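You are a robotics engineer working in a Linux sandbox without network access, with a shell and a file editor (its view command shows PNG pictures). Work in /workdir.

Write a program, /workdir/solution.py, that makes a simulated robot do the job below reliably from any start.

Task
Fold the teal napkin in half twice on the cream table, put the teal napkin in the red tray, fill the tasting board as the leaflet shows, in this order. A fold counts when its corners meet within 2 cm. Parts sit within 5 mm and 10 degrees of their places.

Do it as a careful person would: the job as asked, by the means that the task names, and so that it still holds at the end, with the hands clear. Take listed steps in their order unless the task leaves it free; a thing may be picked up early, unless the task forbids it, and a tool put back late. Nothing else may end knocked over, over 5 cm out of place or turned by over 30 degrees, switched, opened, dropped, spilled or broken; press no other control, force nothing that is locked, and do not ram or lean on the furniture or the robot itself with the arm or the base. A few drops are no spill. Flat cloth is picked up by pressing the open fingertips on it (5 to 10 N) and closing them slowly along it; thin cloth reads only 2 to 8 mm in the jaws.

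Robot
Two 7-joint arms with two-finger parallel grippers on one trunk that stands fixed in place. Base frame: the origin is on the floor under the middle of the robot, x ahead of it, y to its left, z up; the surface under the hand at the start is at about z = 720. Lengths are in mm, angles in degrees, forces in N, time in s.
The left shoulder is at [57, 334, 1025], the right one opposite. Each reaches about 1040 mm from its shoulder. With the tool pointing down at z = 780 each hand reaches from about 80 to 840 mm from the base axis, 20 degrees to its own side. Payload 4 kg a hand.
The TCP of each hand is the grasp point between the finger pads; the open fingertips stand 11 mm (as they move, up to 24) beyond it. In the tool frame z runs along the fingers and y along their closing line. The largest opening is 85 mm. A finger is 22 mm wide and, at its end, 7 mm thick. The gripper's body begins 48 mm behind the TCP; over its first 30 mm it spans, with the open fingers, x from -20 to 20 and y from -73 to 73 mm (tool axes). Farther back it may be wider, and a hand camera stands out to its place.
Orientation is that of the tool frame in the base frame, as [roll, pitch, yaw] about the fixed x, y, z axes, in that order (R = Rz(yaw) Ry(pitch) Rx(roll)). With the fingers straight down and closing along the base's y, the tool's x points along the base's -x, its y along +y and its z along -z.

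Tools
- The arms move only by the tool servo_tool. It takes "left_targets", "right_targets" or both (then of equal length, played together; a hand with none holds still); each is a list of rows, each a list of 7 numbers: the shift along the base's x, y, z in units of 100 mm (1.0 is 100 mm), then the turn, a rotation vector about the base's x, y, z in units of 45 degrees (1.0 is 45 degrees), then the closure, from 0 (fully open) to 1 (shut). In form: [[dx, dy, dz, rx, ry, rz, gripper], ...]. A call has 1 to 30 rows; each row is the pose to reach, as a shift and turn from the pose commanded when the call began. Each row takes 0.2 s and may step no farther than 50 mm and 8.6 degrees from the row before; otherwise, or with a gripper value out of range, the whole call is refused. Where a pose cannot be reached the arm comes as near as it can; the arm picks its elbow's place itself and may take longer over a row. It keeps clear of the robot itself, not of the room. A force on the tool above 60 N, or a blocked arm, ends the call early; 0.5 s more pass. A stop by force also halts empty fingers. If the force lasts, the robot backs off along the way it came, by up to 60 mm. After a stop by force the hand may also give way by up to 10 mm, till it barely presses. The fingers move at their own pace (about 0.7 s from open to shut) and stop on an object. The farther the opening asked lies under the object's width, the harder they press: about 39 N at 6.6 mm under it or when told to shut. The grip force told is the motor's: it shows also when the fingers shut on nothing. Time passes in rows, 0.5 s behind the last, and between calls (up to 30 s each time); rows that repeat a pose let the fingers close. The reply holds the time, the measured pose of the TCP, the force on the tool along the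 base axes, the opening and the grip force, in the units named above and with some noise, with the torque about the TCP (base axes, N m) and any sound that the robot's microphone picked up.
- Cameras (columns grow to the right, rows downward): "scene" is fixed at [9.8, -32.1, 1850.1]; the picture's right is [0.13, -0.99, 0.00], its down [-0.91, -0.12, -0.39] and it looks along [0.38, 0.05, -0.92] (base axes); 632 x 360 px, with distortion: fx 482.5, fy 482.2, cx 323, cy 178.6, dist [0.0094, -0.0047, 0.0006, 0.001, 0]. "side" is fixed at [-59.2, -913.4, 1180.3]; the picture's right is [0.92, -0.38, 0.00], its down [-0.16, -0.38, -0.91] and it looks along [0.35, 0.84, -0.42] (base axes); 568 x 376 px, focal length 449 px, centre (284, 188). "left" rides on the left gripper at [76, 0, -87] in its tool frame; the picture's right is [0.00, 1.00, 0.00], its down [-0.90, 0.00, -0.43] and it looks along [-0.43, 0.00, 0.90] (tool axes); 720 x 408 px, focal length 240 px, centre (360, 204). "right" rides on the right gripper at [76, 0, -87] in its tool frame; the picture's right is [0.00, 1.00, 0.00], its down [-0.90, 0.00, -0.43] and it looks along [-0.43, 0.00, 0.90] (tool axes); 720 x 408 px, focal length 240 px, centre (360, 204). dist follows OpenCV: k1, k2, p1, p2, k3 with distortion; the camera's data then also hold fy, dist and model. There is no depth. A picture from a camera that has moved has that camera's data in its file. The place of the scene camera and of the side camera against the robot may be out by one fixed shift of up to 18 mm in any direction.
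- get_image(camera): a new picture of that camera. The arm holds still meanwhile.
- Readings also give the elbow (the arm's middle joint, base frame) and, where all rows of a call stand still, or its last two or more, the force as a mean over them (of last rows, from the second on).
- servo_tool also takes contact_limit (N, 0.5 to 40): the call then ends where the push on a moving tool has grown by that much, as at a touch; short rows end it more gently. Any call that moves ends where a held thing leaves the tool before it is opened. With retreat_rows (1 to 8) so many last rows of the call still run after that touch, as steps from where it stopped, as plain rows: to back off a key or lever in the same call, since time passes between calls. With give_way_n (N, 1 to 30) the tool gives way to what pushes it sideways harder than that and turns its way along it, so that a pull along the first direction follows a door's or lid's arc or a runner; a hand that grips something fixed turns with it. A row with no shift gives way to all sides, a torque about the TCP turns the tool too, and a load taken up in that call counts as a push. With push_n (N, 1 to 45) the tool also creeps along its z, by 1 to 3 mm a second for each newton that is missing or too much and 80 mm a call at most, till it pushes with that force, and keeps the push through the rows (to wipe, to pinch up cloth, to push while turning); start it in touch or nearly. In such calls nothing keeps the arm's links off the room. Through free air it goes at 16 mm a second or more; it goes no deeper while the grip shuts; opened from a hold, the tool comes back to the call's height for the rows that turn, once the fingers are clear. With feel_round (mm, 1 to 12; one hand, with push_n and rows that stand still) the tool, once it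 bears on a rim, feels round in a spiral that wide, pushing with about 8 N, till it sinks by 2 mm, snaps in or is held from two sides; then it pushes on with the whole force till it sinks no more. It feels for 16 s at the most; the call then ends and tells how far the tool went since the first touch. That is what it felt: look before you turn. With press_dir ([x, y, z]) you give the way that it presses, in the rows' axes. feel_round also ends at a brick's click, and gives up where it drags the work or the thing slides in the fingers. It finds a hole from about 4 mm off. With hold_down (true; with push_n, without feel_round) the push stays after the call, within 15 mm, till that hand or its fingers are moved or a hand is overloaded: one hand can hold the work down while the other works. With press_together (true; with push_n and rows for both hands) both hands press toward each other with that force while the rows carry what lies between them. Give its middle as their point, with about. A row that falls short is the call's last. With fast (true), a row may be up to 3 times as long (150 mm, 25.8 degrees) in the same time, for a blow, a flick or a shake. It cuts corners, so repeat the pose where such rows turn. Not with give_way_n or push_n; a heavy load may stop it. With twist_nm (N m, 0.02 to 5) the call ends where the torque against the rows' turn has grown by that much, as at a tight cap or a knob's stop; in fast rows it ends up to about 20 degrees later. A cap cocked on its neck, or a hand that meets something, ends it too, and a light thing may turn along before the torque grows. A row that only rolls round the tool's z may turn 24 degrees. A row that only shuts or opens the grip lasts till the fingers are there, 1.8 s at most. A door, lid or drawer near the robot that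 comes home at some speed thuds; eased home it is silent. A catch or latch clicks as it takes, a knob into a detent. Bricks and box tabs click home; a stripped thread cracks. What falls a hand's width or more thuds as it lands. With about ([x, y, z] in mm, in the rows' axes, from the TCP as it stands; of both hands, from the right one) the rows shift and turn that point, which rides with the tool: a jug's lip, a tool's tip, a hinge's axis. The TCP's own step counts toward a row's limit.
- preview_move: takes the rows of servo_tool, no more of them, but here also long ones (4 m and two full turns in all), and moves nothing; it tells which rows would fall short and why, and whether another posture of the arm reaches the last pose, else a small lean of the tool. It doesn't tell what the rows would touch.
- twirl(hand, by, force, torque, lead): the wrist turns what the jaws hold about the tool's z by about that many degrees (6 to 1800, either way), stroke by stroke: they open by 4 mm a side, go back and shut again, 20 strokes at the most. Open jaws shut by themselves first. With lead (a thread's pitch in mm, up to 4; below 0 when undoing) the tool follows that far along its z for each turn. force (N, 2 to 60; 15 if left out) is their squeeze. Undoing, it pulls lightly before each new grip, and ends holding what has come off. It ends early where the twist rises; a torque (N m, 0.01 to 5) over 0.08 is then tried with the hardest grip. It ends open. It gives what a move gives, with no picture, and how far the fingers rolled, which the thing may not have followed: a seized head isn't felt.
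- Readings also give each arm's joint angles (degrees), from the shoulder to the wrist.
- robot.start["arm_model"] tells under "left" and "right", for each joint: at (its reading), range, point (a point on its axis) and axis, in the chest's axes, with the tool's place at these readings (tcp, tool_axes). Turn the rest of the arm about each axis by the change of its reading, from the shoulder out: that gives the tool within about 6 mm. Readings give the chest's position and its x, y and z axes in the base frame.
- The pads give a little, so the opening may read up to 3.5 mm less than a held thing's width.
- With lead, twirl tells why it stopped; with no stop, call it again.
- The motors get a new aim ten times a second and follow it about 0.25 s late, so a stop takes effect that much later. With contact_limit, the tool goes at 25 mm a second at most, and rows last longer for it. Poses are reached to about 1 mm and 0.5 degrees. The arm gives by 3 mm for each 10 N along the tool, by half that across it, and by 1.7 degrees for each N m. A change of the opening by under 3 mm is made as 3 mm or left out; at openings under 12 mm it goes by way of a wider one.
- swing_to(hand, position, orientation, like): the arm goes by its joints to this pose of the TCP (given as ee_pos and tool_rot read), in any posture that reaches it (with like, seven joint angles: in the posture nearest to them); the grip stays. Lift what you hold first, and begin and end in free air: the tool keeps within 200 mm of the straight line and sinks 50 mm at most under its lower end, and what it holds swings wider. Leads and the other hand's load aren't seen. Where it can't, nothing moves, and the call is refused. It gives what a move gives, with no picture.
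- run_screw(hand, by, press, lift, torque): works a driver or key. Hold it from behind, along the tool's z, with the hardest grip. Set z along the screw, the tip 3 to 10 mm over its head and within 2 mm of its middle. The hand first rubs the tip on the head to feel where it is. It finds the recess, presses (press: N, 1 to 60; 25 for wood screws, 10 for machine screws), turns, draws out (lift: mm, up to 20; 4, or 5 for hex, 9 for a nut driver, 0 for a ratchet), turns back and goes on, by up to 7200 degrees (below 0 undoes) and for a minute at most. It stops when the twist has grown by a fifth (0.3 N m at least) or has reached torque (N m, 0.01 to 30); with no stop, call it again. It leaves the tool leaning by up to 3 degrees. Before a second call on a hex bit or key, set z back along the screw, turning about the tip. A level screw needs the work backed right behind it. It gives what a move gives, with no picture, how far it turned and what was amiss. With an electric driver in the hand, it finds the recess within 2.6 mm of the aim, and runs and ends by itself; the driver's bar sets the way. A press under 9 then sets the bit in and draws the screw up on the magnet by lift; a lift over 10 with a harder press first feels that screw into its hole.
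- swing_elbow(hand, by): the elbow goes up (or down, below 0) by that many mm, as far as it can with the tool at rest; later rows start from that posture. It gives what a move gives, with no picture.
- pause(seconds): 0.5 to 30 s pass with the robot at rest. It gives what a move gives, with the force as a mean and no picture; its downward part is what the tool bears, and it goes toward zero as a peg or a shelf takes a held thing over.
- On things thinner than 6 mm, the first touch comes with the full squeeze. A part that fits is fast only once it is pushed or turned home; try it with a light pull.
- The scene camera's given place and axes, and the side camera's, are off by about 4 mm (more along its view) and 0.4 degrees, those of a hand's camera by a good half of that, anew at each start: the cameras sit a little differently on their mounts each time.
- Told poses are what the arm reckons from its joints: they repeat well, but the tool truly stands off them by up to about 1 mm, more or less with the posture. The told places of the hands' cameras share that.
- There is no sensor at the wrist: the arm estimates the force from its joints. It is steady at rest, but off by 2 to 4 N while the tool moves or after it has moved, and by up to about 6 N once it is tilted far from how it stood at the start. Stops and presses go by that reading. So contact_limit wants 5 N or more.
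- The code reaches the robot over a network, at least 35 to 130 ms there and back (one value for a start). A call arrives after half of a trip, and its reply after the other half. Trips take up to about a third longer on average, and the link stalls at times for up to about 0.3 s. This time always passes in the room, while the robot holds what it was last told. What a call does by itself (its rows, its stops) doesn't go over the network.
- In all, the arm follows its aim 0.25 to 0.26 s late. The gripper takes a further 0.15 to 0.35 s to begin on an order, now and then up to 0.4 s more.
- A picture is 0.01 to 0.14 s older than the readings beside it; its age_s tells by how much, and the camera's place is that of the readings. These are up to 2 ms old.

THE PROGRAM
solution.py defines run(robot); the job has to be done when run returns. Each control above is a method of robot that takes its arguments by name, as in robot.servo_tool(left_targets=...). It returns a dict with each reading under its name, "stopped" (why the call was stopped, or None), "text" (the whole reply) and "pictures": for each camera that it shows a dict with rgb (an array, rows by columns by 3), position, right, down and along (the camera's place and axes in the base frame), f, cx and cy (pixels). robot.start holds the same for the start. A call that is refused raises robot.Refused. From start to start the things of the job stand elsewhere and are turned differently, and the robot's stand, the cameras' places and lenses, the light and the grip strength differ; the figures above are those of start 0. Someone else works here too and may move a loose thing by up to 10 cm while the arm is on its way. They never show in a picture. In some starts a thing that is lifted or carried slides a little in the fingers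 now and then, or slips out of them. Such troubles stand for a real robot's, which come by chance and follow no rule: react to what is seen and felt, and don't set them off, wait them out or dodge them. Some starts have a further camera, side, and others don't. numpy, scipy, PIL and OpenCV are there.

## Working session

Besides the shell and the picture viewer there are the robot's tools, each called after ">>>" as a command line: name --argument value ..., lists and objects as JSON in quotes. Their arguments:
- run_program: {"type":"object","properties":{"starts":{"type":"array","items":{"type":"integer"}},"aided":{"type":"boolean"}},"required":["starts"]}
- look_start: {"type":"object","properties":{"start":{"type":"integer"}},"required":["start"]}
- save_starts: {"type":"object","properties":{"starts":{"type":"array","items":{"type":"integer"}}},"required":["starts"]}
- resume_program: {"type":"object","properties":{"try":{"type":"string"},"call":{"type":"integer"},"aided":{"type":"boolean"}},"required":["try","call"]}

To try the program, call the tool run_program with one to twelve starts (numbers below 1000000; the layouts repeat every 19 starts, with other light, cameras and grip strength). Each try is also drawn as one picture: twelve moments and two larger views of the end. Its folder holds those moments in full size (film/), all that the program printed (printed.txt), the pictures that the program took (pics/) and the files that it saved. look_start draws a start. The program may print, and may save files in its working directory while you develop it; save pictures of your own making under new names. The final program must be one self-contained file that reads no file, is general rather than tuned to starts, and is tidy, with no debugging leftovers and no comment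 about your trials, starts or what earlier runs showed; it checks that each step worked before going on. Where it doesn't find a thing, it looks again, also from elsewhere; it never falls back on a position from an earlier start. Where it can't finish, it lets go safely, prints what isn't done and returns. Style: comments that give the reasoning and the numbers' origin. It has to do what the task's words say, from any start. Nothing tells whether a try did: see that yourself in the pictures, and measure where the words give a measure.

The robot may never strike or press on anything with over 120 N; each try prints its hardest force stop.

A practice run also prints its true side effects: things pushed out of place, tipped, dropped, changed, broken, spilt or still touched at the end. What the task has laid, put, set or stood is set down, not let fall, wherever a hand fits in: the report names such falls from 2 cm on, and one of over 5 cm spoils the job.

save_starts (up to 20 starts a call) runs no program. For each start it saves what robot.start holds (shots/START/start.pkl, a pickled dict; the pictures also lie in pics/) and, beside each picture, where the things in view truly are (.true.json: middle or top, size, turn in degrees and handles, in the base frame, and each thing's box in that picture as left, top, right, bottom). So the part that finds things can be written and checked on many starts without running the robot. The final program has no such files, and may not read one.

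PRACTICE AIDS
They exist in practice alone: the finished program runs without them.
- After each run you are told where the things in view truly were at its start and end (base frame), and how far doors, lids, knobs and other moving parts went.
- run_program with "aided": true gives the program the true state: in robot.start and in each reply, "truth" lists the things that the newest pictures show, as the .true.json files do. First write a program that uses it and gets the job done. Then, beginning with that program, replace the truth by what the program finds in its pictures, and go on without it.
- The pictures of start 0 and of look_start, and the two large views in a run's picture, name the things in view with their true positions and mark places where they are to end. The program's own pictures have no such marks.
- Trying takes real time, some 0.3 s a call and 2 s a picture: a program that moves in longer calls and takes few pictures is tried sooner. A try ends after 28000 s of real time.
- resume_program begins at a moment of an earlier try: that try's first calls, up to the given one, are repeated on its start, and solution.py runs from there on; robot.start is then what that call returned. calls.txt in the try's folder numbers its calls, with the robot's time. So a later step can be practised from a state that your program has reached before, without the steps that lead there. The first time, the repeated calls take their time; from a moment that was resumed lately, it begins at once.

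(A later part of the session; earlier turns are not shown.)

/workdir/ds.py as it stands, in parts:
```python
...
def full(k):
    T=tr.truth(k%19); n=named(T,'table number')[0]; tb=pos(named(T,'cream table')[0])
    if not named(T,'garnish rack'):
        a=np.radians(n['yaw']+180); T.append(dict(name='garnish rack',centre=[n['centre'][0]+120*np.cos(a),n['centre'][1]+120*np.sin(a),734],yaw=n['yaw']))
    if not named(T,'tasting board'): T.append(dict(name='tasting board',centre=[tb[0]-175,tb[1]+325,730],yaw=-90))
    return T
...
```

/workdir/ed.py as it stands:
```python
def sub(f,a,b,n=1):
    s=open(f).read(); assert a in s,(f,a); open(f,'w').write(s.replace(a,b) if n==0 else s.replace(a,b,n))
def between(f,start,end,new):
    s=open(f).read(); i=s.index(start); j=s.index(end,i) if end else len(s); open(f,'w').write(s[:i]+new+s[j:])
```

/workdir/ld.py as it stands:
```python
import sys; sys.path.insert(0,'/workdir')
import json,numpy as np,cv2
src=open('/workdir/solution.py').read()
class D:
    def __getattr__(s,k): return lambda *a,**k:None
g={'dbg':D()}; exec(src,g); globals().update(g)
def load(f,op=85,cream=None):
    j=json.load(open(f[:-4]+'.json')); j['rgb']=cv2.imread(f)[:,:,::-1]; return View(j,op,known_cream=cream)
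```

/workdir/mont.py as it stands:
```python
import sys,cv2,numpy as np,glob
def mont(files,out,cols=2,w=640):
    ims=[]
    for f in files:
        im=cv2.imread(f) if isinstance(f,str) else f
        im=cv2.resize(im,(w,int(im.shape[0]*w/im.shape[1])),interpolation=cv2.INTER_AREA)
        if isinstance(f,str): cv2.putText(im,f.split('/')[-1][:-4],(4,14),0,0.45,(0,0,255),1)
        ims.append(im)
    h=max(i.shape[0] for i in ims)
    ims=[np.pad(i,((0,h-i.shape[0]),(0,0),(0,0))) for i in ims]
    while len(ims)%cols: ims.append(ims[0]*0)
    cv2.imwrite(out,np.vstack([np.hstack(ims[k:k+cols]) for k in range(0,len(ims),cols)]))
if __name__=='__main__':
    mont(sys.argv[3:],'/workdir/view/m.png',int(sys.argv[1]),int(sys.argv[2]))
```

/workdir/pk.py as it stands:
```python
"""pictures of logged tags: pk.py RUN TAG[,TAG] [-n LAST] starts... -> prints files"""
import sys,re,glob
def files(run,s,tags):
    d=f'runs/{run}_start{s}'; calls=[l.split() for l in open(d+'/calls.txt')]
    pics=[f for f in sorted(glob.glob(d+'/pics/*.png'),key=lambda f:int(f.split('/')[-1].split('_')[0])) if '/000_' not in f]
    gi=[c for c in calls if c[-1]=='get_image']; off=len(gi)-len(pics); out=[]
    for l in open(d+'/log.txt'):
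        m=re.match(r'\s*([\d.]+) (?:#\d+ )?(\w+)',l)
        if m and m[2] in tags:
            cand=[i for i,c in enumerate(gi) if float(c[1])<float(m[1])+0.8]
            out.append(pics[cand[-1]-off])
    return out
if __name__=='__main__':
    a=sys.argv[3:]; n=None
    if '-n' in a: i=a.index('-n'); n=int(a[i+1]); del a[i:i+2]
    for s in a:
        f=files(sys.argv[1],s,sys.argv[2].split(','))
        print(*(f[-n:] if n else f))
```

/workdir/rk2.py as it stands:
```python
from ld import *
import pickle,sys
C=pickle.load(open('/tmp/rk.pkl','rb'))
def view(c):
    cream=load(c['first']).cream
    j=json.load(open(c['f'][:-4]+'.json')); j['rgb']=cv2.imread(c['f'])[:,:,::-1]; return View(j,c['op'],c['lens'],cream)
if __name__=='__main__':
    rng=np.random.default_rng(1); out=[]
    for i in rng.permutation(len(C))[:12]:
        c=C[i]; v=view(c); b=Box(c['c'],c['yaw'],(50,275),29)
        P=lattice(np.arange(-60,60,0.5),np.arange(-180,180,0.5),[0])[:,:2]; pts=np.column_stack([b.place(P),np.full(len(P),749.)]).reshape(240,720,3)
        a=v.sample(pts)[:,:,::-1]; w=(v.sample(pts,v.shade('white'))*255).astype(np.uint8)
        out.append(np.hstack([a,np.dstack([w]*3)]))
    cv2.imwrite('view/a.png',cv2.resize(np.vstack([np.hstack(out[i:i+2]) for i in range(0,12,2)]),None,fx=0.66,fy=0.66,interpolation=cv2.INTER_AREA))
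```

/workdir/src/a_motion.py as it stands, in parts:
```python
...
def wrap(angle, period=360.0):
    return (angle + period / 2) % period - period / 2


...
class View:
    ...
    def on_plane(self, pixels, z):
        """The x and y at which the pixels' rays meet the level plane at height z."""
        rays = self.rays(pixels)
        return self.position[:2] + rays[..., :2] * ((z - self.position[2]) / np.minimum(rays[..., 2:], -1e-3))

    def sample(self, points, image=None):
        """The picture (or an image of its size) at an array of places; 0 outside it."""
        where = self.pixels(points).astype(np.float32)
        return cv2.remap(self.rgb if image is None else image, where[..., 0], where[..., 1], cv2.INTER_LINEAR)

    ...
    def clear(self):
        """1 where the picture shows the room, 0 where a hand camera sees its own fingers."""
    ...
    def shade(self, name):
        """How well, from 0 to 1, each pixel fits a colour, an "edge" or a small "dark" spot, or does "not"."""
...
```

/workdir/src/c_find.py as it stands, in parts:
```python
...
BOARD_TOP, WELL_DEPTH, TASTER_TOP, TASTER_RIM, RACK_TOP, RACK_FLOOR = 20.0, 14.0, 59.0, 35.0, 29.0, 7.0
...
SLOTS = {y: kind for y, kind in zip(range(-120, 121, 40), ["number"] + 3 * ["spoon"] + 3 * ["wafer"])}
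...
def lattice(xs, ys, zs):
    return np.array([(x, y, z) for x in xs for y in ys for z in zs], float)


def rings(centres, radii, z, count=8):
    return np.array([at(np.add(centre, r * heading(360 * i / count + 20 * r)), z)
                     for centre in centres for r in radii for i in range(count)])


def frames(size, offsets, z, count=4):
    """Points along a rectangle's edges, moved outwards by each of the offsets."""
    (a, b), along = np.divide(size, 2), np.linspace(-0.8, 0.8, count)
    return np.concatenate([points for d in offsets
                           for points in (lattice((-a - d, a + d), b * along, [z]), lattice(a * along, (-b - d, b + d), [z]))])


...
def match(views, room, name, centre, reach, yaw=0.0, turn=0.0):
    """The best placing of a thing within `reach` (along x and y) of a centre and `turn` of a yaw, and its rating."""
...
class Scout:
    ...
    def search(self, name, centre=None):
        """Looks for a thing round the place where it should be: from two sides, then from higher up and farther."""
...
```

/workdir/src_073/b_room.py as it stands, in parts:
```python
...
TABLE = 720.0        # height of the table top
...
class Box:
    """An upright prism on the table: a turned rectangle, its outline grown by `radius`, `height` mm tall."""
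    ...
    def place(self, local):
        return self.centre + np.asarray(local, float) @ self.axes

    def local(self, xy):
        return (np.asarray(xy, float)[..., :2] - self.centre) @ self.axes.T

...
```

View /workdir/view/a.png

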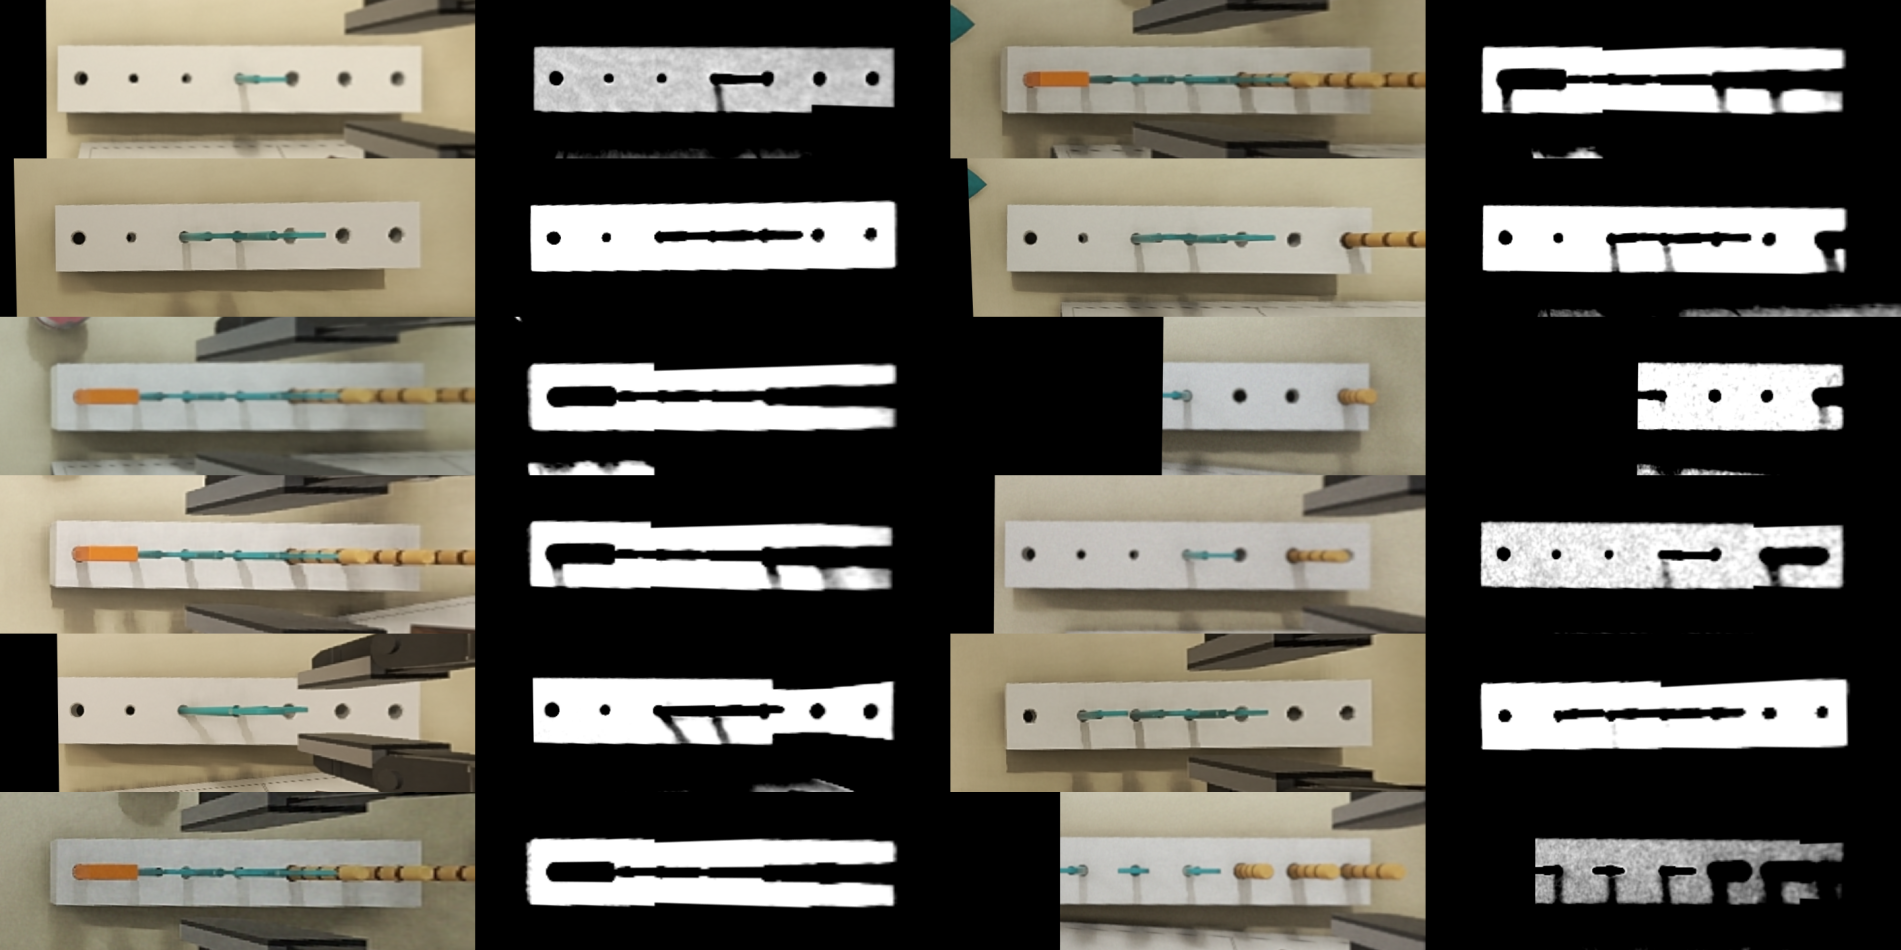

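```bash
cd /workdir; cat > rk3.py <<'EOF'
from rk2 import *
import ld
old=g['model']
def mk(v):
    def model(name,slots=()):
        side,end=np.arange(-130,131,20),(-19,-12,12,19)
        holes=("not white", rings([(0, y) for y in SLOTS], [1.5], RACK_TOP, 3))
        if v==0:
            return [("white", np.concatenate([lattice((-23,-19,19,23), side, [RACK_TOP]),lattice(end,(-136,-134,-131,131,134,136),[RACK_TOP])])),
                ("not white", lattice((-31,-27,27,31), side, [RACK_TOP])),("not white",lattice(end,(-146,-142,-139,139,142,146),[RACK_TOP])),holes]
        if v==1:
            return [("white", frames((50,275),(-1.5,-4,-8),RACK_TOP,6)),("not white", frames((50,275),(1.5,4,9),RACK_TOP,6)),holes]
        if v==2:
            return [("white", frames((50,275),(-1.5,-4,-8),RACK_TOP,6)),("not white", frames((50,275),(1.5,4,9),RACK_TOP,6)),("edge",frames((50,275),(0,),RACK_TOP,6)),holes]
    return model
class R: slots={}
res={v:[] for v in range(3)}
rng=np.random.default_rng(0)
for c in C:
    vw=view(c); b=Box(c['c'],c['yaw'],(0,0),0); j=rng.uniform(-3,3,2)
    for v in res:
        g['model']=mk(v)
        bx,r=match([vw],R,'rack',c['c']+j,8,c['yaw']+0.7,2)
        neg=[match([vw],R,'rack',b.place(o),8,c['yaw'],2)[1] for o in ((0,40),(0,-40),(0,80),(0,-80),(0,20),(20,0))] if len(res[v])%5==0 else [0]*6
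        # error at the slot in front of the camera
        y=c['y']+76; e=b.local(bx.place((0,y)))-[0,y]
        res[v].append([r,*e,wrap(bx.yaw-c['yaw']),*neg])
for v in res:
    a=np.array(res[v]); print(v,'rating',np.percentile(a[:,0],[0,1,5,50]).round(2),'mean',a[:,1:4].mean(0).round(2),'sd',a[:,1:4].std(0).round(2),'max',abs(a[:,1:4]).max(0).round(1),'neg max',a[:,4:].max(0).round(2),'neg med',np.median(a[::5,4:],axis=0).round(2))
    print([ (C[i]['f'][5:],round(a[i,0],2)) for i in np.argsort(a[:,0])[:4]])
EOF
time python3 rk3.py
```

```text
0 rating [0.38 0.42 0.78 0.97] mean [ 0.31 -0.46 -0.03] sd [2.12 1.42 0.82] max [13.2  4.8  5.4] neg max [0.93 0.89 0.92 0.83 0.94 0.92] neg med [0.79 0.77 0.76 0.67 0.73 0.74]
[('073_start1965/pics/353_left.png', np.float64(0.38)), ('073_start1965/pics/279_left.png', np.float64(0.4)), ('073_start1965/pics/308_left.png', np.float64(0.41)), ('073_start1965/pics/339_left.png', np.float64(0.43))]
1 rating [0.27 0.3  0.68 0.94] mean [ 0.38 -0.82 -0.08] sd [1.77 1.89 0.94] max [12.3 15.1  5.6] neg max [0.86 0.89 0.87 0.85 0.92 0.85] neg med [0.77 0.79 0.74 0.8  0.68 0.7 ]
[('073_start1965/pics/308_left.png', np.float64(0.27)), ('073_start1965/pics/279_left.png', np.float64(0.27)), ('073_start1965/pics/339_left.png', np.float64(0.29)), ('073_start1965/pics/325_left.png', np.float64(0.3))]
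2 rating [0.33 0.36 0.74 0.94] mean [ 0.37 -0.44 -0.1 ] sd [1.07 1.24 0.49] max [3.8 5.  1.4] neg max [0.8  0.84 0.82 0.81 0.87 0.89] neg med [0.67 0.75 0.62 0.72 0.66 0.67]
[('073_start1965/pics/279_left.png', np.float64(0.33)), ('073_start1965/pics/353_left.png', np.float64(0.35)), ('073_start1965/pics/339_left.png', np.float64(0.36)), ('073_start1965/pics/308_left.png', np.float64(0.36))]
real	1m30.319s
user	1m26.907s
sys	0m2.398s
```

```bash
cd /workdir; cat > rk4.py <<'EOF'
from rk2 import *
rows=[]
for c in C:
    v=view(c); b=Box(c['c'],c['yaw'],(50,275),29)
    P=lattice((-19,-14,14,19),np.arange(-130,131,10),[0])[:,:2]; pts=np.column_stack([b.place(P),np.full(len(P),749.)])[None]
    ok=v.sample(pts,v.clear)[0]>0.99; t=v.sample(pts,v.tint)[0][ok]
    P=lattice((-34,-40),np.arange(-130,131,10),[0])[:,:2]; pts=np.column_stack([b.place(P),np.full(len(P),749.)])[None]
    ok=v.sample(pts,v.clear)[0]>0.99; u=v.sample(pts,v.tint)[0][ok]
    m=np.median(t,0); n=np.median(u,0); rows.append([m[0]-m[1],m[2]-m[1],m[1],n[0]-n[1],n[2]-n[1],n[1]])
a=np.array(rows); print(np.nanpercentile(a,[0,2,10,50,90,98,100],axis=0).round(2))
for i in np.argsort(a[:,1])[:12]: print(C[i]['f'],a[i].round(2))
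c=[c for c in C if '1965/pics/279' in c['f']][0]; v=view(c); print(v.cream,load(c['first']).cream)
cv2.imwrite('view/a.png',np.hstack([v.rgb[:,:,::-1],np.dstack([np.uint8(v.shade('white')*255)]*3)]))
EOF
python3 rk4.py
```

```text
[[-0.05  0.04 -0.04 -0.02 -0.07 -0.17]
 [-0.05  0.04 -0.01 -0.01 -0.06 -0.09]
 [-0.04  0.06  0.04 -0.   -0.05 -0.07]
 [-0.03  0.09  0.07  0.01 -0.03 -0.03]
 [-0.02  0.12  0.13  0.02 -0.01  0.02]
 [-0.01  0.14  0.16  0.02  0.01  0.05]
 [-0.01  0.16  0.18  0.03  0.02  0.08]]
runs/073_start1965/pics/279_left.png [-0.01  0.04  0.06  0.01 -0.04 -0.02]
runs/073_start1965/pics/308_left.png [-0.01  0.04  0.07  0.01 -0.04 -0.01]
runs/073_start1965/pics/353_left.png [-0.01  0.04  0.06  0.01 -0.04 -0.02]
runs/073_start1965/pics/294_left.png [-0.01  0.04  0.07  0.01 -0.04 -0.01]
runs/073_start1965/pics/325_left.png [-0.01  0.04  0.07  0.01 -0.04 -0.02]
runs/073_start1965/pics/339_left.png [-0.01  0.04  0.06  0.01 -0.04 -0.02]
runs/073_start1965/pics/310_left.png [-0.01  0.04  0.07  0.01 -0.04 -0.02]
runs/073_start1965/pics/264_left.png [-0.01  0.04  0.06  0.01 -0.04 -0.02]
runs/073_start1965/pics/165_left.png [-0.02  0.05  0.04  0.01 -0.03 -0.03]
runs/068_start3861/pics/411_left.png [-0.01  0.05  0.03  0.01 -0.04 -0.04]
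runs/073_start1965/pics/212_left.png [-0.02  0.05  0.05  0.01 -0.03 -0.03]
runs/068_start3861/pics/427_left.png [-0.02  0.05  0.07  0.   -0.04 -0.02]
[5.2034693 5.1935267 5.1439295] [5.1755037 5.155945  5.074437 ]
```

View /workdir/view/a.png

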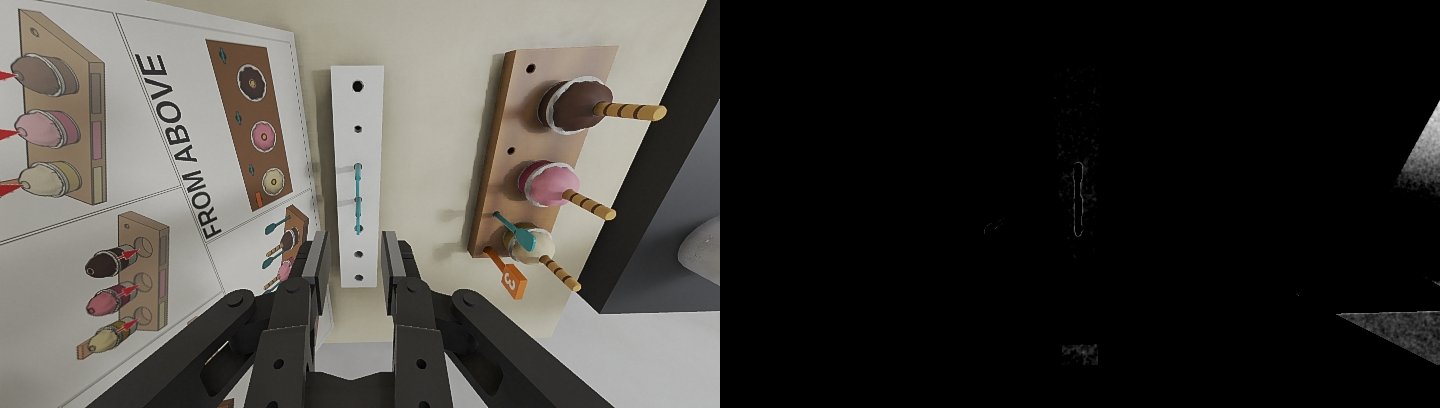

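```bash
cd /workdir; cat > p_tmp.py <<'EOF'
from ed import *
f='src/a_motion.py'
between(f,'''    @cached_property
    def cream(self):''','''    @cached_property
    def tint''','''    @cached_property
    def cream(self):
        """The `logs` of the table: the median over the pixels on it that come near to the colour expected of it."""
        # Once that colour is known, what is redder (the board) or bluer (the rack, the leaflet) can be left out.
        expected, redder, bluer = ([5.25, 5.2, 5.07], 0.3, 0.3) if self.known_cream is None else (self.known_cream, 0.2, 0.04)
        logs = self.logs[::6, ::6]
        places = self.on_plane(6.0 * np.moveaxis(np.indices(logs.shape[:2])[::-1], 0, -1), TABLE)
        red, green, blue = np.moveaxis(logs - expected, -1, 0)
        near = (np.abs(red - green) < redder) & (blue - green > -0.42) & (blue - green < bluer) & (logs[..., 1] > np.log(70))
        near &= (self.clear[::6, ::6] > 0) & (np.abs(places[..., 0] - 540) < 270) & (np.abs(places[..., 1]) < 550)
        return np.float32(np.median(logs[near], axis=0) if near.sum() > 30 else expected)

''')
EOF
PYTHONPATH=. python3 p_tmp.py; ./build.sh; python3 rk4.py; cat >> rk4.py <<'EOF'
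d=np.array([(lambda a,b:[a[0]-a[1]-b[0]+b[1],a[2]-a[1]-b[2]+b[1],a[1]-b[1]])(view(c).cream,load(c['first']).cream) for c in C]); print(np.percentile(d,[0,2,10,50,90,98,100],axis=0).round(3))
EOF
python3 rk4.py | tail -7
```

```text
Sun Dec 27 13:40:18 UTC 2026
[[-0.1   0.08 -0.02 -0.07 -0.06 -0.17]
 [-0.09  0.08  0.02 -0.06 -0.03 -0.07]
 [-0.07  0.1   0.07 -0.04 -0.01 -0.04]
 [-0.05  0.13  0.13 -0.01  0.01  0.03]
 [-0.03  0.16  0.2   0.    0.03  0.1 ]
 [-0.02  0.19  0.21  0.01  0.05  0.12]
 [-0.01  0.2   0.26  0.03  0.06  0.14]]
runs/073_start1965/pics/353_left.png [-0.03  0.08  0.11 -0.01 -0.    0.03]
runs/073_start1965/pics/279_left.png [-0.03  0.08  0.11 -0.01 -0.    0.03]
runs/073_start1965/pics/339_left.png [-0.03  0.08  0.1  -0.01  0.    0.02]
runs/073_start1965/pics/308_left.png [-0.03  0.08  0.1  -0.01  0.    0.02]
runs/068_start3861/pics/460_left.png [-0.02  0.08  0.04 -0.   -0.01 -0.01]
runs/073_start1965/pics/294_left.png [-0.03  0.08  0.11 -0.01  0.    0.03]
runs/073_start1965/pics/310_left.png [-0.03  0.08  0.11 -0.01  0.    0.03]
runs/073_start1965/pics/264_left.png [-0.03  0.08  0.11 -0.01  0.01  0.03]
runs/073_start1965/pics/325_left.png [-0.03  0.08  0.11 -0.01  0.01  0.03]
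runs/073_start1965/pics/246_left.png [-0.03  0.09  0.11 -0.01  0.01  0.03]
runs/073_start1965/pics/165_left.png [-0.04  0.09  0.14 -0.02  0.01  0.06]
runs/068_start3861/pics/332_left.png [-0.02  0.09  0.02  0.   -0.01 -0.01]
[5.1800227 5.150767  5.062566 ] [5.1755037 5.155945  5.074437 ]
[[-0.026 -0.071 -0.198]
 [-0.023 -0.06  -0.128]
 [-0.014 -0.046 -0.079]
 [ 0.005 -0.018  0.009]
 [ 0.03   0.001  0.099]
 [ 0.045  0.008  0.143]
 [ 0.052  0.015  0.201]]
```

```bash
cd /workdir; cat > p_tmp.py <<'EOF'
from ed import *
between('rk3.py','        if v==0:','    return model','''        E=lambda ys:lattice(end,np.concatenate([ys,-np.array(ys)]),[RACK_TOP])
        S=lambda xs:lattice(np.concatenate([xs,-np.array(xs)]),side,[RACK_TOP])
        if v==0:
            return [("white", frames((50,275),(-1.5,-4,-8),RACK_TOP,6)),("edge",E([137.5])),("edge",S([25])),("not edge",E([132,146])),("not white", frames((50,275),(1.5,4,9),RACK_TOP,6)),holes]
        if v==1:
            return [("white", frames((50,275),(-1.5,-4,-8),RACK_TOP,6)),("edge",E([137.5])),("edge",S([25])),("not white", E([139.5,143,148])),holes]
        if v==2:
            return [("white", E([135.5,132,126])),("edge",E([137.5])),("edge",S([25])),("not white", E([139.5,143,148])),("white", S([23,19])),("dark", holes[1])]
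''')
EOF
PYTHONPATH=. python3 p_tmp.py; time python3 rk3.py
```

```text
0 rating [0.78 0.83 0.89 0.97] mean [ 0.08  0.07 -0.01] sd [1.11 1.26 0.44] max [3.9 5.2 1.4] neg max [0.69 0.74 0.71 0.74 0.74 0.81] neg med [0.54 0.64 0.54 0.61 0.57 0.65]
[('064_start3831/pics/196_left.png', np.float64(0.78)), ('068_start3861/pics/332_left.png', np.float64(0.81)), ('071_start1956/pics/148_left.png', np.float64(0.82)), ('044_start1925/pics/034_left.png', np.float64(0.83))]
1 rating [0.8  0.84 0.89 0.98] mean [-0.03 -0.08 -0.04] sd [1.17 1.29 0.56] max [3.6 5.4 1.6] neg max [0.67 0.68 0.68 0.66 0.8  0.84] neg med [0.47 0.5  0.49 0.46 0.53 0.73]
[('064_start3831/pics/196_left.png', np.float64(0.8)), ('068_start3861/pics/332_left.png', np.float64(0.81)), ('044_start1925/pics/034_left.png', np.float64(0.84)), ('071_start1956/pics/148_left.png', np.float64(0.84))]
2 rating [0.71 0.81 0.85 0.97] mean [ 0.42 -0.03 -0.11] sd [1.13 1.19 0.48] max [4.3 4.2 1.3] neg max [0.62 0.66 0.58 0.59 0.85 0.9 ] neg med [0.48 0.51 0.45 0.5  0.58 0.71]
[('068_start3861/pics/332_left.png', np.float64(0.71)), ('064_start3831/pics/196_left.png', np.float64(0.73)), ('071_start1956/pics/148_left.png', np.float64(0.81)), ('044_start1925/pics/034_left.png', np.float64(0.81))]
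real	1m52.684s
user	1m51.371s
sys	0m0.703s
```

```bash
cd /workdir; python3 - <<'EOF'
import glob,re,numpy as np
A=[];F=[]
for f in glob.glob('runs/0[4-7]*/log.txt'):
    L=open(f).read()
    A+=[np.array(m.split(),float) for m in re.findall(r'found rack .*\n.*AIM (?:spoon|wafer|number) \[(.*?)\]',L)]
    m=re.search(r'found rack (\S+)',L)
    if m: F.append((float(m[1]),f))
A=np.array(A); A=A[np.abs(A).max(1)<8]; print(len(A),A.mean(0),A.std(0),np.abs(A).max(0)); print(sorted(F)[:12])
EOF
```

```text
318 [-0.03081761  0.17106918] [0.85957059 1.4733629 ] [3.  4.3]
[(0.87, 'runs/073_start1969/log.txt'), (0.9, 'runs/045_start50/log.txt'), (0.9, 'runs/064_start3827/log.txt'), (0.91, 'runs/045_start46/log.txt'), (0.91, 'runs/073_start1965/log.txt'), (0.92, 'runs/069_start103/log.txt'), (0.93, 'runs/045_start38/log.txt'), (0.93, 'runs/046_start65/log.txt'), (0.93, 'runs/057_start76/log.txt'), (0.93, 'runs/057_start84/log.txt'), (0.93, 'runs/071_start1957/log.txt'), (0.94, 'runs/045_start44/log.txt')]
```

```bash
cd /workdir; grep -n -B4 "missed the part" runs/073_start1962/log.txt runs/073_start1967/log.txt | cut -c14-210 | head -50; echo; grep -h -A1 "AIM spoon" runs/07[12]*/log.txt | grep gripped | grep -E "tilt (8|9)[0-9]" | cut -c1-150 | head -24
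```

```text
t1962/log.txt-147-486.3 #313 STRAY spoon 290 fit 0.41 [468. 352. 725.] tilt 91 head 147 across -123 err [-1.6  0.9  1.5] true tilt 90 yaw 57.0
t1962/log.txt-148-  lay_out merit 9.4 [-0.  0.]
t1962/log.txt-149-491.2 #314 AIM spoon [-1.6  0.9]
t1962/log.txt-150-   496.0 gripped foot [505.  327.5 725.3] true [470 351 719] tilt 90 yaw 57.0 w 0.0 34.7 F [ 1. -2.  1.]
t1962/log.txt:151:SETBACK the fingers missed the part

t1962/log.txt-156-520.8 #338 STRAY spoon 290 fit 0.40 [469. 351. 725.] tilt 91 head 147 across -122 err [-1.   0.5  1.6] true tilt 90 yaw 57.0
t1962/log.txt-157-  lay_out merit 9.5 [-0.  0.]
t1962/log.txt-158-525.7 #339 AIM spoon [-1.   0.5]
t1962/log.txt-159-   530.6 gripped foot [506.2 328.  725.4] true [470 351 719] tilt 90 yaw 57.0 w 0.0 34.4 F [ 0. -1.  1.]
t1962/log.txt:160:SETBACK the fingers missed the part

t1962/log.txt-165-554.5 #363 STRAY spoon 290 fit 0.46 [470. 351. 725.] tilt 89 head 147 across -124 err [-0.1  0.2  1.7] true tilt 90 yaw 57.0
t1962/log.txt-166-  lay_out merit 9.5 [-0.  0.]
t1962/log.txt-167-559.1 #364 AIM spoon [-0.1  0.2]
t1962/log.txt-168-   564.0 gripped foot [506.5 326.9 724. ] true [470 351 719] tilt 90 yaw 57.0 w 0.0 35.8 F [ 0. -1.  1.]
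t1962/log.txt:169:SETBACK the fingers missed the part
t1962/log.txt:170:GIVEUP spoon in hole 2: the fingers missed the part

t1967/log.txt-200-  found rack 1.01 [669. 178.] err [-0.1 -0.7] 0.1
t1967/log.txt-201-  slot [671.94599163 138.99180952 749.        ]
t1967/log.txt-202-620.2 #415 AIM spoon [-0.4  0.3]
t1967/log.txt-203-   625.4 gripped foot [576.8 469.7 723. ] true [558 509 719] tilt 90 yaw -154.0 w 0.0 24.5 F [-1.  5.  2.]
t1967/log.txt:204:SETBACK the fingers missed the part

t1967/log.txt-210-  found rack 1.01 [669. 178.] err [ 0.3 -1.1] 0.3
t1967/log.txt-211-  slot [672.11712132 138.95887877 749.        ]
t1967/log.txt-212-660.7 #442 AIM spoon [ 0.2 -0.5]
t1967/log.txt-213-   666.1 gripped foot [577.1 468.7 723. ] true [558 509 719] tilt 90 yaw -154.0 w 0.0 26.3 F [-2.  2.  1.]
t1967/log.txt:214:SETBACK the fingers missed the part

t1967/log.txt-220-  found rack 1.01 [669. 179.] err [ 0.3 -0.2] 0.3
t1967/log.txt-221-  slot [671.91712132 139.04776766 749.        ]
t1967/log.txt-222-702.5 #469 AIM spoon [-0.1  0.5]
t1967/log.txt-223-   707.9 gripped foot [576.5 469.6 723. ] true [558 509 719] tilt 90 yaw -154.0 w 0.0 26.8 F [-2.  2.  1.]
t1967/log.txt:224:SETBACK the fingers missed the part
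t1967/log.txt:225:GIVEUP spoon in hole 3: the fingers missed the part

   384.8 gripped foot [401.3 215.4 741.7] true [357 221 740] tilt 89 yaw 82.0 w 6.1 32.0 F [ 1. -1.  0.]
   424.5 gripped foot [ 321.  -161.2  723. ] true [ 301 -256  719] tilt 90 yaw 81.0 w 0.0 25.1 F [-1. -0. -2.]
   397.6 gripped foot [415.9  97.7 743.7] true [377 117 739] tilt 90 yaw -116.0 w 5.9 30.8 F [ 0. -1.  1.]
   433.6 gripped foot [540.  417.1 723. ] true [518 455 718] tilt 90 yaw -150.0 w 5.9 30.2 F [ 3. -2.  3.]
   491.9 gripped foot [540.7 417.3 723. ] true [519 456 719] tilt 90 yaw -149.0 w 5.9 30.7 F [ 3. -2.  3.]
   549.7 gripped foot [541.4 418.7 723. ] true [520 456 719] tilt 90 yaw -149.0 w 5.9 30.1 F [ 1. -1.  7.]
   392.5 gripped foot [424.9  79.6 723.1] true [408 120 719] tilt 90 yaw -158.0 w 5.9 41.4 F [-1.  1.  1.]
   428.0 gripped foot [448.4 384.9 723. ] true [449 429 718] tilt 90 yaw -180.0 w 5.9 40.8 F [ 2. -1.  2.]
   480.0 gripped foot [447.9 370.8 723. ] true [456 414 720] tilt 90 yaw 169.0 w 5.9 40.6 F [ 1. -0.  2.]
   535.9 gripped foot [448.2 370.9 723. ] true [456 414 719] tilt 90 yaw 169.0 w 5.9 41.8 F [ 2. -2.  1.]
   381.9 gripped foot [402.7 250.7 744.1] true [361 251 738] tilt 90 yaw 102.0 w 0.0 20.1 F [-0. -0.  1.]
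   416.5 gripped foot [402.6 250.8 744.1] true [362 251 738] tilt 90 yaw 102.0 w 2.4 0.6 F [-1.  0.  2.]
   450.1 gripped foot [402.8 250.5 744.1] true [362 250 738] tilt 90 yaw 102.0 w 0.0 17.0 F [1. 1. 1.]
   562.4 gripped foot [559.2 423.4 723. ] true [537 462 719] tilt 90 yaw -149.0 w 6.0 36.1 F [1. 0. 1.]
   624.6 gripped foot [560.4 424.9 723. ] true [538 463 719] tilt 90 yaw -149.0 w 6.0 36.3 F [ 1. -1.  1.]
   685.8 gripped foot [694.6 194.4 723. ] true [686 237 719] tilt 90 yaw -174.0 w 0.0 30.7 F [ 1. -0.  1.]
   362.5 gripped foot [578.2 217.9 743.5] true [533 220 738] tilt 89 yaw 86.0 w 6.0 31.4 F [-1. -1.  3.]
   400.7 gripped foot [462.4 -14.9 723. ] true [423 -38 719] tilt 90 yaw 120.0 w 6.0 31.4 F [-1. -2.  1.]
   435.0 gripped foot [457.7 233.5 744. ] true [414 232 739] tilt 89 yaw -88.0 w 6.0 39.2 F [0. 1. 2.]
   471.1 gripped foot [472.  470.5 723. ] true [449 509 719] tilt 90 yaw -150.0 w 6.0 39.6 F [0. 3. 6.]
   531.6 gripped foot [472.7 471.  723. ] true [450 510 719] tilt 90 yaw -150.0 w 6.0 39.4 F [1. 1. 1.]
   592.2 gripped foot [472.  470.9 723. ] true [449 510 719] tilt 90 yaw -150.0 w 6.0 39.6 F [1. 1. 1.]
   388.7 gripped foot [439.2 161.8 723. ] true [417 200 719] tilt 90 yaw -150.0 w 6.1 23.9 F [-1. -2.  0.]
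   427.5 gripped foot [317.3 -50.5 723. ] true [279 -73 718] tilt 90 yaw -61.0 w 6.1 23.4 F [-1. -0. -0.]
```

```bash
cd /workdir; python3 pk.py 073 STRAY 1962 1967; grep -n -E "^(31[2-9]|32[0-2]) " runs/073_start1962/calls.txt; grep -E "^(41[2-9]|42[0-2]) " runs/073_start1967/calls.txt; grep -h "found board\|found rack" runs/073_start1962/log.txt | tail -3;  python3 mont.py 2 900 $(python3 pk.py 073 STRAY -n 2 1962) $(python3 pk.py 073 STRAY -n 2 1967)
```

```text
runs/073_start1962/pics/066_left.png runs/073_start1962/pics/093_left.png runs/073_start1962/pics/279_left.png runs/073_start1962/pics/285_left.png runs/073_start1962/pics/292_left.png runs/073_start1962/pics/298_left.png runs/073_start1962/pics/304_left.png runs/073_start1962/pics/350_left.png runs/073_start1962/pics/376_left.png runs/073_start1962/pics/402_left.png
runs/073_start1967/pics/066_left.png runs/073_start1967/pics/090_left.png runs/073_start1967/pics/302_left.png runs/073_start1967/pics/322_left.png runs/073_start1967/pics/344_left.png runs/073_start1967/pics/365_left.png runs/073_start1967/pics/387_left.png runs/073_start1967/pics/435_left.png runs/073_start1967/pics/455_left.png runs/073_start1967/pics/483_left.png runs/073_start1967/pics/511_left.png
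312:312 486.3 s servo_tool
313:313 486.4 s get_image
314:314 491.2 s servo_tool
315:315 492.2 s servo_tool
316:316 494.0 s servo_tool
317:317 496.0 s servo_tool
318:318 497.8 s servo_tool
319:319 499.1 s servo_tool
320:320 499.2 s get_image
321:321 500.9 s servo_tool
322:322 502.4 s servo_tool
412 611.3 s get_image
413 616.3 s servo_tool
414 616.3 s get_image
415 620.2 s servo_tool
416 621.2 s servo_tool
417 623.5 s servo_tool
418 625.4 s servo_tool
419 627.0 s servo_tool
420 628.4 s servo_tool
421 628.4 s get_image
422 630.0 s servo_tool
  found board 3.00 [379. 274.] err [-0.8 -0.1] 0.6
  found rack 1.01 [594. 283.] err [-0.8  1.2] -1.1
  found rack 1.01 [594. 282.] err [-0.2  0.3] 0.2
```

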